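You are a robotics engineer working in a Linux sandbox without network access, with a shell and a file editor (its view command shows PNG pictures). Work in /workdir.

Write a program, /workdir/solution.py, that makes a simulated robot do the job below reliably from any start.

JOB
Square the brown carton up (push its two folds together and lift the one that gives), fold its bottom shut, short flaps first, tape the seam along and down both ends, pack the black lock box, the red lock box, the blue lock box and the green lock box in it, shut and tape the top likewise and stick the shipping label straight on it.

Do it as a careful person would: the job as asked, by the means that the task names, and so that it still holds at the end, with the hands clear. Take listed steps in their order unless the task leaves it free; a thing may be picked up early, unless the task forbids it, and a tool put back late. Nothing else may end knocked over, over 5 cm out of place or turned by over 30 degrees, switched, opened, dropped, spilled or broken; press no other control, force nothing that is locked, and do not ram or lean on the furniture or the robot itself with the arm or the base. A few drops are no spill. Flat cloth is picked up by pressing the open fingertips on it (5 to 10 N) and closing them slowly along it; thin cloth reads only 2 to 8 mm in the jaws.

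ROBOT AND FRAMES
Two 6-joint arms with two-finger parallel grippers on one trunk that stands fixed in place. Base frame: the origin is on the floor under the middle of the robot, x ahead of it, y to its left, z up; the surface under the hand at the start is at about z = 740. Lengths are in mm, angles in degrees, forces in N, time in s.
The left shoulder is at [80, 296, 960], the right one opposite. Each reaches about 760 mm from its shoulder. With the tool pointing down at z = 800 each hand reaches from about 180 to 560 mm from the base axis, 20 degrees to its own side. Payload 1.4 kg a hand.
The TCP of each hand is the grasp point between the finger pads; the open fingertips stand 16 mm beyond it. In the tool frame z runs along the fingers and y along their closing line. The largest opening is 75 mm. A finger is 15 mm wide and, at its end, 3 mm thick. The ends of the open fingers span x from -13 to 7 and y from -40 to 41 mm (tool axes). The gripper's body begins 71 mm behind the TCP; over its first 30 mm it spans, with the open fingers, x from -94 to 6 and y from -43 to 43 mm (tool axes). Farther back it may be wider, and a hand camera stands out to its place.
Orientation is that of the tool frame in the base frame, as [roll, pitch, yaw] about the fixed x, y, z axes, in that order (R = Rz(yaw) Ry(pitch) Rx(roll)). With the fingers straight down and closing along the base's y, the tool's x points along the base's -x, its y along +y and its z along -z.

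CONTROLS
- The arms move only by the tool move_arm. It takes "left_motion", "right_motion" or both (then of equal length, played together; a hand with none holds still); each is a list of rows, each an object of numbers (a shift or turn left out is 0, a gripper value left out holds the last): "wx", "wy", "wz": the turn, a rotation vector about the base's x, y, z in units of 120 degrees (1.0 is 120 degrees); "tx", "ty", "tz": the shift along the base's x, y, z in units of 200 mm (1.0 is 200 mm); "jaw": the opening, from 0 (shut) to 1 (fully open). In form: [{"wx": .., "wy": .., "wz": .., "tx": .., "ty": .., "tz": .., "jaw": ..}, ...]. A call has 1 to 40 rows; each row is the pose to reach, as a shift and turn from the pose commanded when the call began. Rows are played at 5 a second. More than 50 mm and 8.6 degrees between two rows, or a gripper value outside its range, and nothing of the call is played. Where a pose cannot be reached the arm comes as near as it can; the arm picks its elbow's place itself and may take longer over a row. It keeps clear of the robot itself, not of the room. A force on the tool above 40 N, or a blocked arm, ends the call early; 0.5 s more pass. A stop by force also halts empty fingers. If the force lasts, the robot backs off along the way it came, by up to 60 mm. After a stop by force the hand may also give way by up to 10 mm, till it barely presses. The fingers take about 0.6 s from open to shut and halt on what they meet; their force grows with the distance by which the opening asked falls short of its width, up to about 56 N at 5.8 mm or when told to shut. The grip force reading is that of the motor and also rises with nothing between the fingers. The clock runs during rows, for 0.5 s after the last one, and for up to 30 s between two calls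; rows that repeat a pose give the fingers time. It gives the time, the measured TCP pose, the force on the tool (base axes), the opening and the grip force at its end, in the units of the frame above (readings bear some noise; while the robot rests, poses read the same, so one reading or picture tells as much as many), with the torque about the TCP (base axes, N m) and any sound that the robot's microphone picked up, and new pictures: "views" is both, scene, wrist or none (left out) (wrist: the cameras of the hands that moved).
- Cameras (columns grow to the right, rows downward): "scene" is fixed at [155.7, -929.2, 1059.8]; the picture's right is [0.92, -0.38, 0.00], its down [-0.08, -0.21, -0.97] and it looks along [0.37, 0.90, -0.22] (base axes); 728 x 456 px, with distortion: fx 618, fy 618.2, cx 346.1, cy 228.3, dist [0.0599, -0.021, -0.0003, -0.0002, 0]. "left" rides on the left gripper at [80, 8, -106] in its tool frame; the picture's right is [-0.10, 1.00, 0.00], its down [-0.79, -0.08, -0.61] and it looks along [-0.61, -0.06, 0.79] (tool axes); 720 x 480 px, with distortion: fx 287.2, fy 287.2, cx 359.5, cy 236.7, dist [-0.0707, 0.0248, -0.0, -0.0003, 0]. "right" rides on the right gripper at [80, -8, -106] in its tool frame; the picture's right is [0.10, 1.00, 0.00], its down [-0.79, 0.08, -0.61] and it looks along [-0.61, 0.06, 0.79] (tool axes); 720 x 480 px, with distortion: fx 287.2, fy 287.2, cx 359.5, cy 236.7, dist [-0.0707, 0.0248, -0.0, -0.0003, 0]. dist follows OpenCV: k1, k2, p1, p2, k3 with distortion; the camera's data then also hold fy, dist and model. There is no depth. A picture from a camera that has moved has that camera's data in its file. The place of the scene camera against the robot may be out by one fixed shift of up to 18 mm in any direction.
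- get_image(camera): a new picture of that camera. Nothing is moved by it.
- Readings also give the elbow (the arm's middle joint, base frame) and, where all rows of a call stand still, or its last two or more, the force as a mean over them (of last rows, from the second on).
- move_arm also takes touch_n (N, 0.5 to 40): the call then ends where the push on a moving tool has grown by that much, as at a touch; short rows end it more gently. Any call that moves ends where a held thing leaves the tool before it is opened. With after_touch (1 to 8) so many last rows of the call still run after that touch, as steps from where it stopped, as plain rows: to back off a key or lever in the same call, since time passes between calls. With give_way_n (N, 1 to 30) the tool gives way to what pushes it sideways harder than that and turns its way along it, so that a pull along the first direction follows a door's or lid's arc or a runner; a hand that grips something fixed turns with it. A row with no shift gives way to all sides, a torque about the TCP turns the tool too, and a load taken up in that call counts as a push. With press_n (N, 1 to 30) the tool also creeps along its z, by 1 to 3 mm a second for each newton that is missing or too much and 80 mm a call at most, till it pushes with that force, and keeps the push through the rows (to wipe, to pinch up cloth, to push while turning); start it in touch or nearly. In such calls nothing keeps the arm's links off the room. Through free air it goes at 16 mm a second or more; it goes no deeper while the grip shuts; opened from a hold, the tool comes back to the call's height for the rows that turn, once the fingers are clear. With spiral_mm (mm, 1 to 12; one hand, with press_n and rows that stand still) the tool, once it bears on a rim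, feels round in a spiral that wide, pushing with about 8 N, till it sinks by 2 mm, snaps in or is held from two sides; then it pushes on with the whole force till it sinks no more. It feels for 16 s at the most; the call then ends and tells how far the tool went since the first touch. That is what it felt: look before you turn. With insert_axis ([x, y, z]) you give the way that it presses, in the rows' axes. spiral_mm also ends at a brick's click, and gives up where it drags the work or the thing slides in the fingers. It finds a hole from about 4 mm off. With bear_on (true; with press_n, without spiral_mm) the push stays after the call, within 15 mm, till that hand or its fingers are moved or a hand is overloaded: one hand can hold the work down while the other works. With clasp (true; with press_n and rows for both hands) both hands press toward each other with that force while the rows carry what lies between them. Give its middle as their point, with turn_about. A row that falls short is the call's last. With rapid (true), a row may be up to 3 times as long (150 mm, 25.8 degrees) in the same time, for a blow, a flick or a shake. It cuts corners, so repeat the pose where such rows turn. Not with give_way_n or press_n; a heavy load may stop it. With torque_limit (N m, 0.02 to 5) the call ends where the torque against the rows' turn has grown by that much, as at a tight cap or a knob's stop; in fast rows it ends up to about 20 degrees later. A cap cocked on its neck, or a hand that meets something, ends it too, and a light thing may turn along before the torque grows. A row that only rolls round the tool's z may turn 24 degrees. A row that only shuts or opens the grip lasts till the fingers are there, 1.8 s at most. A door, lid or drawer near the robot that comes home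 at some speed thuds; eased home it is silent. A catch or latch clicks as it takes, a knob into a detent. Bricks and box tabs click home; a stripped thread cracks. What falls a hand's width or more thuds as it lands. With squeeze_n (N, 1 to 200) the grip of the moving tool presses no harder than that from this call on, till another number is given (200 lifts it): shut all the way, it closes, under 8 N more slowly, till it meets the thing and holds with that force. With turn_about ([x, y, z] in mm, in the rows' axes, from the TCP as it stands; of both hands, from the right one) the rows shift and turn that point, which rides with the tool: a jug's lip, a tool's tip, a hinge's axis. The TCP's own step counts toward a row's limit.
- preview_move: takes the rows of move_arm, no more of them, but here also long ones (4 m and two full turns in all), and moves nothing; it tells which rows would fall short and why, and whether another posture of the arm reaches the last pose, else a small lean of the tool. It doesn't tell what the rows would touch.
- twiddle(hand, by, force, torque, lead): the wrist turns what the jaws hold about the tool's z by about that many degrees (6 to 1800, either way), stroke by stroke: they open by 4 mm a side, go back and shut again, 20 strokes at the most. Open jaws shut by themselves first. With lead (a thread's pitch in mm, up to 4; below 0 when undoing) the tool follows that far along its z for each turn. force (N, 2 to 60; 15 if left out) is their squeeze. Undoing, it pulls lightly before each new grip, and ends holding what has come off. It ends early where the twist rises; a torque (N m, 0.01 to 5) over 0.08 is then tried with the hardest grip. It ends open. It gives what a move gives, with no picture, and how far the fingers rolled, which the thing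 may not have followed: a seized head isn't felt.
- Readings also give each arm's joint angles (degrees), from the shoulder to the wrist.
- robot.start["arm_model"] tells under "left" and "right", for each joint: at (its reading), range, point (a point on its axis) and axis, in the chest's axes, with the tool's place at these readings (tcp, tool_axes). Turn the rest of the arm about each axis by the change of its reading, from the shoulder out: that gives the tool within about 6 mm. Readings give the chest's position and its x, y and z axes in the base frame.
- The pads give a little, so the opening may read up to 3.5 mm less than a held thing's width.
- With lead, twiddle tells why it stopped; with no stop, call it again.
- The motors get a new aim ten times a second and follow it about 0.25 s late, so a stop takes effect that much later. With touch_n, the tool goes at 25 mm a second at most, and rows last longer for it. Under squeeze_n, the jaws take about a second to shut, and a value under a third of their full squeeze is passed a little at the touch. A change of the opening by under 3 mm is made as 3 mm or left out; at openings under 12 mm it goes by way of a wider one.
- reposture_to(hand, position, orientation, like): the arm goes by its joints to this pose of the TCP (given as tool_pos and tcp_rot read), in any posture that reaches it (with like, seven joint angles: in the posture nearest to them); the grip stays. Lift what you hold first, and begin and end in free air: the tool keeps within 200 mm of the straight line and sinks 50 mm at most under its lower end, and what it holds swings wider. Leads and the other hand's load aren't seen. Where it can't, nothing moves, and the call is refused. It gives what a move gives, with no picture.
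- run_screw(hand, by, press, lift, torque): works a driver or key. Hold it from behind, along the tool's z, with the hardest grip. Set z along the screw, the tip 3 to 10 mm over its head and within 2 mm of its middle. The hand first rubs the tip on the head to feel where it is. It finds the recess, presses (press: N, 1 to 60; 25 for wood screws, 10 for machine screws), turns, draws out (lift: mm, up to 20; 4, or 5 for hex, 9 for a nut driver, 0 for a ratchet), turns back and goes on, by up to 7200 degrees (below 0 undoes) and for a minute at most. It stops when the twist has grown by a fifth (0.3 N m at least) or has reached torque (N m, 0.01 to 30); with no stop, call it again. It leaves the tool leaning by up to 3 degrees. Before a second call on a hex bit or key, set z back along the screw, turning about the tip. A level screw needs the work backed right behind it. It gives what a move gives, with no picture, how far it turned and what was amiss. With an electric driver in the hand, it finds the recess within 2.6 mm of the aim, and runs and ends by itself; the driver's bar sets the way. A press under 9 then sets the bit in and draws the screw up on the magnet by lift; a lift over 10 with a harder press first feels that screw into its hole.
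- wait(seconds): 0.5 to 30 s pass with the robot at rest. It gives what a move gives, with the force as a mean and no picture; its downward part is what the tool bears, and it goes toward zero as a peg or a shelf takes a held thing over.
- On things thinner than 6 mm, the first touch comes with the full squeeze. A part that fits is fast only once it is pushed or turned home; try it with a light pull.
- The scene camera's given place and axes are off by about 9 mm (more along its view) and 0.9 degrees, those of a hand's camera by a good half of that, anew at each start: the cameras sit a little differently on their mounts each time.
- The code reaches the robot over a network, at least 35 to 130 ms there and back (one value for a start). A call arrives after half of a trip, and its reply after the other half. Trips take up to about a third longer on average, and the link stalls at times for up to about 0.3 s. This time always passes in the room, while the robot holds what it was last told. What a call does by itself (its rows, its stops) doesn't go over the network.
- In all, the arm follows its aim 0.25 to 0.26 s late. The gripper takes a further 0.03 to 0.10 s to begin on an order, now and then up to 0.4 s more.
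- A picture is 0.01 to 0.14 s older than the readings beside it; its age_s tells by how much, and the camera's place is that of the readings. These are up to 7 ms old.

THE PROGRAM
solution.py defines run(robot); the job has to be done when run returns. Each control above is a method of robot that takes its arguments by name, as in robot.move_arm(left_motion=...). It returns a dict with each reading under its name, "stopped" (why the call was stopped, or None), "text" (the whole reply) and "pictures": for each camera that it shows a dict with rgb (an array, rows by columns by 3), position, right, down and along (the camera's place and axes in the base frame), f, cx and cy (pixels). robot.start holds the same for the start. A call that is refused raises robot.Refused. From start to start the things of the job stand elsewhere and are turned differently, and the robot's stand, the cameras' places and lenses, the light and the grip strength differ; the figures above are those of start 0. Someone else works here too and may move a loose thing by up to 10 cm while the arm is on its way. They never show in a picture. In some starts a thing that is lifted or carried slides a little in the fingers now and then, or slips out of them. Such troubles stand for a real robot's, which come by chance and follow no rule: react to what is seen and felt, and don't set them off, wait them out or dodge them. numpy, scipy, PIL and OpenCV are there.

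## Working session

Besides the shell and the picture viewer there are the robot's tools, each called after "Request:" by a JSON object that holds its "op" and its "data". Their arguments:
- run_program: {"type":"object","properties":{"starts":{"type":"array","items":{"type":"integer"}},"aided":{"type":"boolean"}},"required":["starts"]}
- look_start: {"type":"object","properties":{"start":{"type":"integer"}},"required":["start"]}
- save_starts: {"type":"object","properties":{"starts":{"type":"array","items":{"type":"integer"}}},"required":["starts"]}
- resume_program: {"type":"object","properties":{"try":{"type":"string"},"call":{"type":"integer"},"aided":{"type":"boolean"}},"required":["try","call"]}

Start 0 reads:
time: 0.0
left_tool_pos: [317.3, 235.6, 955.3]
left_tcp_rot: [-179.4, 0.6, 180.0]
left_contact_force: [0.7, 0.5, 0.2]
left_torque: [0.03, 0.0, -0.02]
left_gripper_width: 75.0
left_finger_force: 0.1
left_joint angles: [11.8, 7.4, 0.0, 102.2, 69.7, 89.6, 11.8]
left_elbow: [112.9, 289.2, 1221.8]
right_tool_pos: [316.6, -99.3, 961.7]
right_tcp_rot: [179.5, -0.4, -179.5]
right_contact_force: [0.4, 0.2, -0.4]
right_torque: [-0.01, 0.02, 0.06]
right_gripper_width: 75.0
right_finger_force: 0.1
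right_joint angles: [33.5, 19.8, 0.0, 85.4, 74.8, 89.4, 33.1]
right_elbow: [151.0, -239.1, 1207.9]
chest position: [0.0, -0.1, 960.0]
chest axes: [[1.0, 0.0, 0.0], [0.0, 1.0, 0.0], [0.0, 0.0, 1.0]]
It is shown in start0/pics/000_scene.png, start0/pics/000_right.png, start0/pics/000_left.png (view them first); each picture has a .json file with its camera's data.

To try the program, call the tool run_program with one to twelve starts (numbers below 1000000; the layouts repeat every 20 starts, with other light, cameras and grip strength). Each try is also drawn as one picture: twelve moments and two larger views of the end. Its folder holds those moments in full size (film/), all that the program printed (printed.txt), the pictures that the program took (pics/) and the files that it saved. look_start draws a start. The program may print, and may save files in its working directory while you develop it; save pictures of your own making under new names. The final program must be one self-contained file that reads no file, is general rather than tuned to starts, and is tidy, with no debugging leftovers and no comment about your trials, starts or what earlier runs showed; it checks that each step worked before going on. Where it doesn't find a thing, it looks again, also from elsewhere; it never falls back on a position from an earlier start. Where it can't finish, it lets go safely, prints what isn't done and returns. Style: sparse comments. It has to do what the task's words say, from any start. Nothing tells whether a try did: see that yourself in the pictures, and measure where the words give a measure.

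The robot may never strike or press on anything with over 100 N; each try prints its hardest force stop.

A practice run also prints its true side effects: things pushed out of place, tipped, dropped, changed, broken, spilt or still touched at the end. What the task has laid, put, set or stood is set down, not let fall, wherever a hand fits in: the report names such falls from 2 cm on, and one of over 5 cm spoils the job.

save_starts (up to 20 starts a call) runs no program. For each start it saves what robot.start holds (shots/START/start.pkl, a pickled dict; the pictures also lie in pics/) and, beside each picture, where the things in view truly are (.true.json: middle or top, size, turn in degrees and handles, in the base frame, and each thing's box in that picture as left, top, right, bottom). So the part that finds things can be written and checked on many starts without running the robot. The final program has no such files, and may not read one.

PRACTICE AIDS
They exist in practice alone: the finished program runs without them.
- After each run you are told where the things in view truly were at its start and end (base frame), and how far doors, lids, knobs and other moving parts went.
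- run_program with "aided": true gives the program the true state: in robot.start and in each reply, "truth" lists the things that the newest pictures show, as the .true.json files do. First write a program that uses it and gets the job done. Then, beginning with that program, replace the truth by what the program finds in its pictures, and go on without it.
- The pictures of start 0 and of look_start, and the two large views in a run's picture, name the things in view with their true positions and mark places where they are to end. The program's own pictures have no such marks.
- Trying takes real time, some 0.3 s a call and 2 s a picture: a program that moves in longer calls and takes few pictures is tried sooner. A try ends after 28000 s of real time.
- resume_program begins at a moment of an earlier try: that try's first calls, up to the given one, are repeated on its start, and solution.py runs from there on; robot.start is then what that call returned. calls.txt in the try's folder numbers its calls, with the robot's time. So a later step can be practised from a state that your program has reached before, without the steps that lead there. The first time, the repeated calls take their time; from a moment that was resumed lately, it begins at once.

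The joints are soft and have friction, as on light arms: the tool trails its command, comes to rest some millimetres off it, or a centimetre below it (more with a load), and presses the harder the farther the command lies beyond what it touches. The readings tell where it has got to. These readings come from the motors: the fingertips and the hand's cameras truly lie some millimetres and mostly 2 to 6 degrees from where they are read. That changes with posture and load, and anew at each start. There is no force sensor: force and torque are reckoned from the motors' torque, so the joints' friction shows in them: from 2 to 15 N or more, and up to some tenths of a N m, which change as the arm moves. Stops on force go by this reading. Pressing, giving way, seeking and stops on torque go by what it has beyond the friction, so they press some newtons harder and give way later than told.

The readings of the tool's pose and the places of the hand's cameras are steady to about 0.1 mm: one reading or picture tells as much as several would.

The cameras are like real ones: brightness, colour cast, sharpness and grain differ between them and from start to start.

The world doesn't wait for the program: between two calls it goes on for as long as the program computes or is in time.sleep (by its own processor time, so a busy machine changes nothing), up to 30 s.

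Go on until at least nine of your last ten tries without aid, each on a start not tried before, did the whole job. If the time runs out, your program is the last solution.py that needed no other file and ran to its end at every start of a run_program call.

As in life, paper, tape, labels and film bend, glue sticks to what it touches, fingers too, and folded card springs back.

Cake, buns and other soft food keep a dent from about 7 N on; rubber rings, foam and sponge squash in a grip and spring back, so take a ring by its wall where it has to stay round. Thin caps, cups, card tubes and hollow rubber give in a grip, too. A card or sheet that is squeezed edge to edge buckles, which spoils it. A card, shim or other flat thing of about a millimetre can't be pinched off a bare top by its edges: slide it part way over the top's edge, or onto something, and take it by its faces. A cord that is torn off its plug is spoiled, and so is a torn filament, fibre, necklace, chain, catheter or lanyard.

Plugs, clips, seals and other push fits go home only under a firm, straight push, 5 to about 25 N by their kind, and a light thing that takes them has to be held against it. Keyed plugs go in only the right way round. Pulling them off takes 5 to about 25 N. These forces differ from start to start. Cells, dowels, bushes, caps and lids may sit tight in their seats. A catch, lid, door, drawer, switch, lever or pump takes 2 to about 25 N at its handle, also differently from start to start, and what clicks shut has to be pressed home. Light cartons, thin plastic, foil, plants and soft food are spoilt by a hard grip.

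```bash
cd /workdir; ls -laR . | head -50; cat start0/pics/*.json; nproc; free -g; python3 -c "import sys; print(sys.version)"; pip list 2>/dev/null
```

```text
.:
total 16
drwxr-xr-x  4 agent agent 4096 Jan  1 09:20 .
drwxr-xr-x 22 root  root  4096 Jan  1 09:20 ..
drwxr-xr-x  2 agent agent 4096 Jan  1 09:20 pics
drwxr-xr-x  3 agent agent 4096 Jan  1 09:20 start0

./pics:
total 8
drwxr-xr-x 2 agent agent 4096 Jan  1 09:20 .
drwxr-xr-x 4 agent agent 4096 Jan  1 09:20 ..

./start0:
total 12
drwxr-xr-x 3 agent agent 4096 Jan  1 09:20 .
drwxr-xr-x 4 agent agent 4096 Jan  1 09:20 ..
drwxr-xr-x 2 agent agent 4096 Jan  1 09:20 pics

./start0/pics:
total 1268
drwxr-xr-x 2 agent agent   4096 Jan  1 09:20 .
drwxr-xr-x 3 agent agent   4096 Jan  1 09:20 ..
-rw-r--r-- 1 agent agent    275 Jan  1  1970 000_left.json
-rw-r--r-- 1 agent agent 437973 Jan  1  1970 000_left.png
-rw-r--r-- 1 agent agent    274 Jan  1  1970 000_right.json
-rw-r--r-- 1 agent agent 413288 Jan  1  1970 000_right.png
-rw-r--r-- 1 agent agent    275 Jan  1  1970 000_scene.json
-rw-r--r-- 1 agent agent 423671 Jan  1  1970 000_scene.png
{"position": [236.9, 245.3, 1061.4], "right": [0.0969, 0.9953, -0.0085], "down": [0.7808, -0.0707, 0.6209], "along": [0.6173, -0.0668, -0.7839], "f": 287.2, "cx": 359.5, "cy": 236.7, "fy": 287.2, "dist": [-0.0707, 0.0248, -0.0, -0.0003, 0], "model": "radial", "age_s": 0.099}{"position": [237.7, -108.4, 1067.9], "right": [-0.1066, 0.9942, 0.0099], "down": [0.7905, 0.0787, 0.6074], "along": [0.6032, 0.0725, -0.7944], "f": 287.2, "cx": 359.5, "cy": 236.7, "fy": 287.2, "dist": [-0.0707, 0.0248, -0.0, -0.0003, 0], "model": "radial", "age_s": 0.092}{"position": [155.7, -929.2, 1059.8], "right": [0.9248, -0.3803, 0.0], "down": [-0.0846, -0.2058, -0.9749], "along": [0.3708, 0.9017, -0.2225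], "f": 618.0, "cx": 346.1, "cy": 228.3, "fy": 618.2, "dist": [0.0599, -0.021, -0.0003, -0.0002, 0], "model": "radial", "age_s": 0.11}2
               total        used        free      shared  buff/cache   available
Mem:               3           0           3           0           0           3
Swap:              0           0           0
3.13.15 (main, Aug  5 2026, 12:25:43) [GCC 15.3.0]
```

View /workdir/start0/pics/000_scene.png

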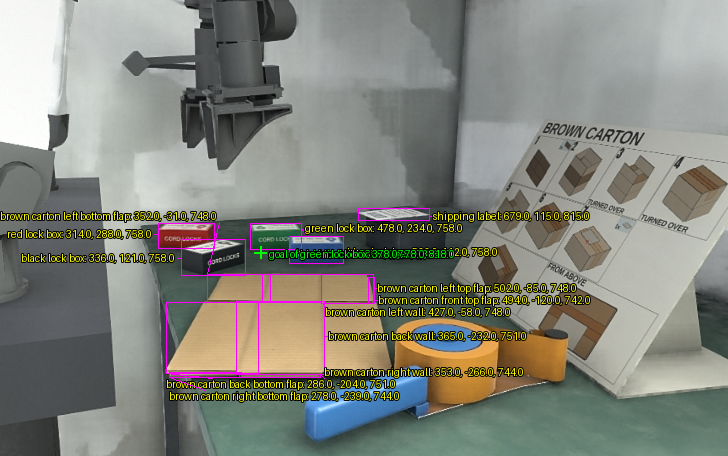

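View /workdir/start0/pics/000_right.png

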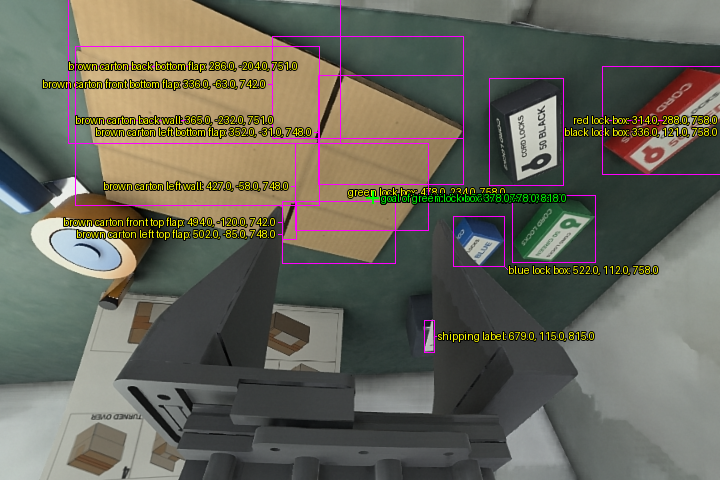

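View /workdir/start0/pics/000_left.png

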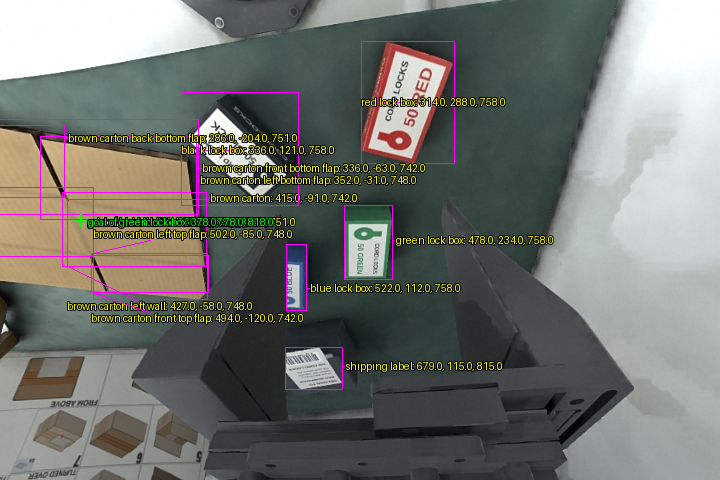

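Request:
{"op": "save_starts", "data": {"starts": [0,1,2,3,4,5,6,7,8,9,10,11,12,13,14,15,16,17,18,19]}}

```text
shots/0: start.pkl, pics/000_scene.true.json, pics/000_right.true.json, pics/000_left.true.json
shots/1: start.pkl, pics/000_scene.true.json, pics/000_right.true.json, pics/000_left.true.json
shots/2: start.pkl, pics/000_scene.true.json, pics/000_right.true.json, pics/000_left.true.json
shots/3: start.pkl, pics/000_scene.true.json, pics/000_right.true.json, pics/000_left.true.json
shots/4: start.pkl, pics/000_scene.true.json, pics/000_right.true.json, pics/000_left.true.json
shots/5: start.pkl, pics/000_scene.true.json, pics/000_right.true.json, pics/000_left.true.json
shots/6: start.pkl, pics/000_scene.true.json, pics/000_right.true.json, pics/000_left.true.json
shots/7: start.pkl, pics/000_scene.true.json, pics/000_right.true.json, pics/000_left.true.json
shots/8: start.pkl, pics/000_scene.true.json, pics/000_right.true.json, pics/000_left.true.json
shots/9: start.pkl, pics/000_scene.true.json, pics/000_right.true.json, pics/000_left.true.json
shots/10: start.pkl, pics/000_scene.true.json, pics/000_right.true.json, pics/000_left.true.json
shots/11: start.pkl, pics/000_scene.true.json, pics/000_right.true.json, pics/000_left.true.json
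shots/12: start.pkl, pics/000_scene.true.json, pics/000_right.true.json, pics/000_left.true.json
shots/13: start.pkl, pics/000_scene.true.json, pics/000_right.true.json, pics/000_left.true.json
shots/14: start.pkl, pics/000_scene.true.json, pics/000_right.true.json, pics/000_left.true.json
shots/15: start.pkl, pics/000_scene.true.json, pics/000_right.true.json, pics/000_left.true.json
shots/16: start.pkl, pics/000_scene.true.json, pics/000_right.true.json, pics/000_left.true.json
shots/17: start.pkl, pics/000_scene.true.json, pics/000_right.true.json, pics/000_left.true.json
shots/18: start.pkl, pics/000_scene.true.json, pics/000_right.true.json, pics/000_left.true.json
shots/19: start.pkl, pics/000_scene.true.json, pics/000_right.true.json, pics/000_left.true.json
```

```bash
cd /workdir; ls shots/0 shots/0/pics; cat shots/0/pics/000_scene.true.json; echo; python3 -c "
import pickle
d=pickle.load(open('shots/0/start.pkl','rb'))
for k,v in d.items():
    if k=='pictures':
        for c,p in v.items(): print(c,{a:(b if a!='rgb' else b.shape) for a,b in p.items()})
    else: print(k,':',v)
"
```

```text
shots/0:
pics
start.pkl

shots/0/pics:
000_left.json
000_left.png
000_left.true.json
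000_right.json
000_right.png
000_right.true.json
000_scene.json
000_scene.png
000_scene.true.json
{"time_s": 0.0, "things": [{"name": "brown carton", "centre": [415.0, -91.0, 742.0], "size": [220.0, 91.0, 4.0], "yaw": -110.0, "tilt": 0, "foot_top_z": [740.0, 743.0]}, {"name": "black lock box", "centre": [336.0, 121.0, 758.0], "size": [95.0, 56.0, 36.0], "yaw": -149.0, "tilt": 0, "foot_top_z": [740.0, 776.0], "box": [181, 239, 245, 275]}, {"name": "brown carton inside", "top": [378.0, -78.0, 818.0], "size": [208.0, 138.0], "yaw": -110.0}, {"name": "red lock box", "centre": [314.0, 288.0, 758.0], "size": [95.0, 56.0, 36.0], "yaw": 158.0, "tilt": 0, "foot_top_z": [740.0, 776.0], "box": [158, 223, 214, 248]}, {"name": "blue lock box", "centre": [522.0, 112.0, 758.0], "size": [95.0, 56.0, 36.0], "yaw": 165.0, "tilt": 0, "foot_top_z": [740.0, 776.0], "box": [289, 236, 343, 263]}, {"name": "green lock box", "centre": [478.0, 234.0, 758.0], "size": [95.0, 56.0, 36.0], "yaw": -9.0, "tilt": 0, "foot_top_z": [740.0, 776.0], "box": [250, 223, 301, 249]}, {"name": "shipping label", "centre": [679.0, 115.0, 815.0], "size": [76.0, 114.0, 0.0], "yaw": -83.0, "tilt": 0, "foot_top_z": [814.0, 816.0], "box": [358, 208, 429, 220]}, {"name": "brown carton front bottom flap", "centre": [336.0, -63.0, 742.0], "handles": [[320.0, -20.0, 742.0]], "moves": "turns", "axis": [0.34, 0.94, 0.0], "pivot": [372.0, -76.0, 742.0], "now": 0.0, "shut_open": [90.0, 0.0]}, {"name": "brown carton left bottom flap", "centre": [352.0, -31.0, 748.0], "handles": [[316.0, -44.0, 749.0]], "moves": "turns", "axis": [-0.34, -0.94, 0.03], "pivot": [388.0, -44.0, 748.0], "now": 0.0, "shut_open": [90.0, 0.0], "box": [207, 274, 270, 302]}, {"name": "brown carton back bottom flap", "centre": [286.0, -204.0, 751.0], "handles":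 [[246.0, -228.0, 751.0]], "moves": "turns", "axis": [-0.34, -0.94, 0.0], "pivot": [322.0, -217.0, 751.0], "now": 0.0, "shut_open": [90.0, 0.0], "box": [166, 302, 258, 373]}, {"name": "brown carton left wall", "centre": [427.0, -58.0, 748.0], "moves": "turns", "axis": [-0.94, 0.34, 0.0], "pivot": [402.0, -129.0, 749.0], "now": 2.0, "shut_open": [90.0, 0.0], "box": [262, 274, 321, 302]}, {"name": "brown carton back wall", "centre": [365.0, -232.0, 751.0], "moves": "turns", "axis": [-0.94, 0.34, 0.0], "pivot": [328.0, -336.0, 749.0], "now": 178.0, "shut_open": [90.0, 0.0], "box": [236, 301, 324, 374]}, {"name": "brown carton right bottom flap", "centre": [278.0, -239.0, 744.0], "handles": [[258.0, -206.0, 744.0]], "moves": "turns", "axis": [0.34, 0.94, -0.03], "pivot": [314.0, -251.0, 744.0], "now": -0.0, "shut_open": [90.0, 0.0], "box": [169, 372, 241, 377]}, {"name": "brown carton right wall", "centre": [353.0, -266.0, 744.0], "moves": "turns", "axis": [-0.94, 0.34, 0.0], "pivot": [378.0, -195.0, 743.0], "now": 2.0, "shut_open": [90.0, 0.0], "box": [239, 374, 320, 377]}, {"name": "brown carton left top flap", "centre": [502.0, -85.0, 748.0], "handles": [[530.0, -95.0, 748.0]], "moves": "turns", "axis": [0.34, 0.94, -0.03], "pivot": [467.0, -72.0, 748.0], "now": 0.0, "shut_open": [90.0, 0.0], "box": [321, 274, 373, 303]}, {"name": "brown carton front top flap", "centre": [494.0, -120.0, 742.0], "handles": [[522.0, -130.0, 742.0]], "moves": "turns", "axis": [-0.34, -0.94, 0.0], "pivot": [458.0, -107.0, 742.0], "now": 0.0, "shut_open": [90.0, 0.0], "box": [368, 277, 374, 303]}]}
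stopped : None
text : time: 0.0
left_tool_pos: [317.3, 235.6, 955.3]
left_tcp_rot: [-179.4, 0.6, 180.0]
left_contact_force: [0.7, 0.5, 0.2]
left_torque: [0.03, 0.0, -0.02]
left_gripper_width: 75.0
left_finger_force: 0.1
left_joint angles: [11.8, 7.4, 0.0, 102.2, 69.7, 89.6, 11.8]
left_elbow: [112.9, 289.2, 1221.8]
right_tool_pos: [316.6, -99.3, 961.7]
right_tcp_rot: [179.5, -0.4, -179.5]
right_contact_force: [0.4, 0.2, -0.4]
right_torque: [-0.01, 0.02, 0.06]
right_gripper_width: 75.0
right_finger_force: 0.1
right_joint angles: [33.5, 19.8, 0.0, 85.4, 74.8, 89.4, 33.1]
right_elbow: [151.0, -239.1, 1207.9]
chest position: [0.0, -0.1, 960.0]
chest axes: [[1.0, 0.0, 0.0], [0.0, 1.0, 0.0], [0.0, 0.0, 1.0]]
time : 0.0
left_tool_pos : [317.3, 235.6, 955.3]
left_tcp_rot : [-179.4, 0.6, 180.0]
left_contact_force : [0.7, 0.5, 0.2]
left_torque : [0.03, 0.0, -0.02]
left_gripper_width : 75.0
left_finger_force : 0.1
left_joint angles : [11.8, 7.4, 0.0, 102.2, 69.7, 89.6, 11.8]
left_elbow : [112.9, 289.2, 1221.8]
right_tool_pos : [316.6, -99.3, 961.7]
right_tcp_rot : [179.5, -0.4, -179.5]
right_contact_force : [0.4, 0.2, -0.4]
right_torque : [-0.01, 0.02, 0.06]
right_gripper_width : 75.0
right_finger_force : 0.1
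right_joint angles : [33.5, 19.8, 0.0, 85.4, 74.8, 89.4, 33.1]
right_elbow : [151.0, -239.1, 1207.9]
chest position : [0.0, -0.1, 960.0]
chest axes : [[1.0, 0.0, 0.0], [0.0, 1.0, 0.0], [0.0, 0.0, 1.0]]
scene {'position': array([ 155.7, -929.2, 1059.8]), 'right': array([ 0.9248, -0.3803,  0.    ]), 'down': array([-0.0846, -0.2058, -0.9749]), 'along': array([ 0.3708,  0.9017, -0.2225]), 'f': 618.0, 'cx': 346.1, 'cy': 228.3, 'fy': 618.2, 'dist': array([ 0.0599, -0.021 , -0.0003, -0.0002,  0.    ]), 'model': 'radial', 'age_s': 0.11, 'rgb': (456, 728, 3)}
right {'position': array([ 237.7, -108.4, 1067.9]), 'right': array([-0.1066,  0.9942,  0.0099]), 'down': array([0.7905, 0.0787, 0.6074]), 'along': array([ 0.6032,  0.0725, -0.7944]), 'f': 287.2, 'cx': 359.5, 'cy': 236.7, 'fy': 287.2, 'dist': array([-0.0707,  0.0248, -0.    , -0.0003,  0.    ]), 'model': 'radial', 'age_s': 0.092, 'rgb': (480, 720, 3)}
left {'position': array([ 236.9,  245.3, 1061.4]), 'right': array([ 0.0969,  0.9953, -0.0085]), 'down': array([ 0.7808, -0.0707,  0.6209]), 'along': array([ 0.6173, -0.0668, -0.7839]), 'f': 287.2, 'cx': 359.5, 'cy': 236.7, 'fy': 287.2, 'dist': array([-0.0707,  0.0248, -0.    , -0.0003,  0.    ]), 'model': 'radial', 'age_s': 0.099, 'rgb': (480, 720, 3)}
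arm_model : {'left': {'at': [11.83, 7.42, 0.0, 102.19, 69.66, 89.58, 11.81], 'range': [[-148.0, 173.0], [-88.0, 118.0], [0.0, 0.0], [2.0, 175.0], [-88.0, 88.0], [2.0, 178.0], [-118.0, 118.0]], 'point': [[60.0, 300.0, -40.9], [79.6, 295.9, 0.0], [79.6, 295.9, 0.0], [113.0, 288.9, 261.8], [358.6, 237.4, 236.0], [398.1, 229.2, 162.5], [359.8, 236.9, 126.7]], 'axis': [[0.0, 0.0, -1.0], [0.205, 0.9788, 0.0], [0.0, 0.0, 0.0], [0.205, 0.9788, 0.0], [0.205, 0.9788, 0.0], [0.9787, -0.205, 0.0125], [-0.0107, 0.0097, 0.9999]], 'slides': [False, False, False, False, False, False, False], 'tcp': [317.3, 235.7, -4.7], 'tool_axes': [[-0.9999, 0.0003, -0.0107], [0.0004, 1.0, -0.0097], [0.0107, -0.0097, -0.9999]]}, 'right': {'at': [33.54, 19.83, 0.0, 85.41, 74.78, 89.37, 33.06], 'range': [[-148.0, 173.0], [-88.0, 118.0], [0.0, 0.0], [2.0, 175.0], [-88.0, 88.0], [2.0, 178.0], [-118.0, 118.0]], 'point': [[60.0, -300.0, -40.9], [76.7, -288.9, 0.0], [76.7, -288.9, 0.0], [151.3, -239.5, 248.3], [361.5, -100.1, 241.8], [394.4, -78.4, 167.8], [361.3, -99.9, 132.5]], 'axis': [[0.0, 0.0, 1.0], [-0.5525, 0.8335, 0.0], [0.0, 0.0, 0.0], [-0.5525, 0.8335, 0.0], [-0.5525, 0.8335, 0.0], [-0.8335, -0.5525, 0.0003], [-0.0063, 0.009, -0.9999]], 'slides': [False, False, False, False, False, False, False], 'tcp': [316.4, -99.0, 1.8], 'tool_axes': [[-0.9999, -0.0084, 0.0062], [-0.0083, 0.9999, 0.0091], [-0.0063, 0.009, -0.9999]]}}
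```

```bash
cd /workdir; python3 -c "
import numpy, scipy, cv2, PIL; print(numpy.__version__, scipy.__version__, cv2.__version__, PIL.__version__)
import importlib
for m in ['matplotlib','mujoco','skimage','sklearn','torch','numba']:
    try: importlib.import_module(m); print(m,'ok')
    except Exception as e: print(m,'no')
"; which gcc g++ cc; df -h /workdir
```

```text
2.3.5 1.16.1 4.12.0 12.3.0
matplotlib no
mujoco ok
skimage no
sklearn no
torch no
numba no
Filesystem      Size  Used Avail Use% Mounted on
/dev/vda        252G  1.4G   80G   2% /which: no gcc in (/usr/local/sbin:/usr/local/bin:/usr/sbin:/usr/bin:/sbin:/bin)
which: no g++ in (/usr/local/sbin:/usr/local/bin:/usr/sbin:/usr/bin:/sbin:/bin)
which: no cc in (/usr/local/sbin:/usr/local/bin:/usr/sbin:/usr/bin:/sbin:/bin)
```

```bash
cd /workdir; mkdir -p v; python3 -c "
import cv2, numpy as np
ims=[cv2.imread(f'shots/{i}/pics/000_scene.png') for i in range(20)]
print([i.shape for i in ims])
for k in range(0,20,4):
    t=[cv2.resize(i,(728,456)) for i in ims[k:k+4]]
    cv2.imwrite(f'v/scenes{k}.png',np.vstack([np.hstack(t[:2]),np.hstack(t[2:])]))
cv2.imwrite('v/s0.png',cv2.resize(ims[0],None,fx=2.4,fy=2.4,interpolation=cv2.INTER_CUBIC))
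"
```

```text
[(456, 728, 3), (456, 728, 3), (456, 728, 3), (456, 728, 3), (456, 728, 3), (456, 728, 3), (456, 728, 3), (456, 728, 3), (456, 728, 3), (456, 728, 3), (456, 728, 3), (456, 728, 3), (456, 728, 3), (456, 728, 3), (456, 728, 3), (456, 728, 3), (456, 728, 3), (456, 728, 3), (456, 728, 3), (456, 728, 3)]
```

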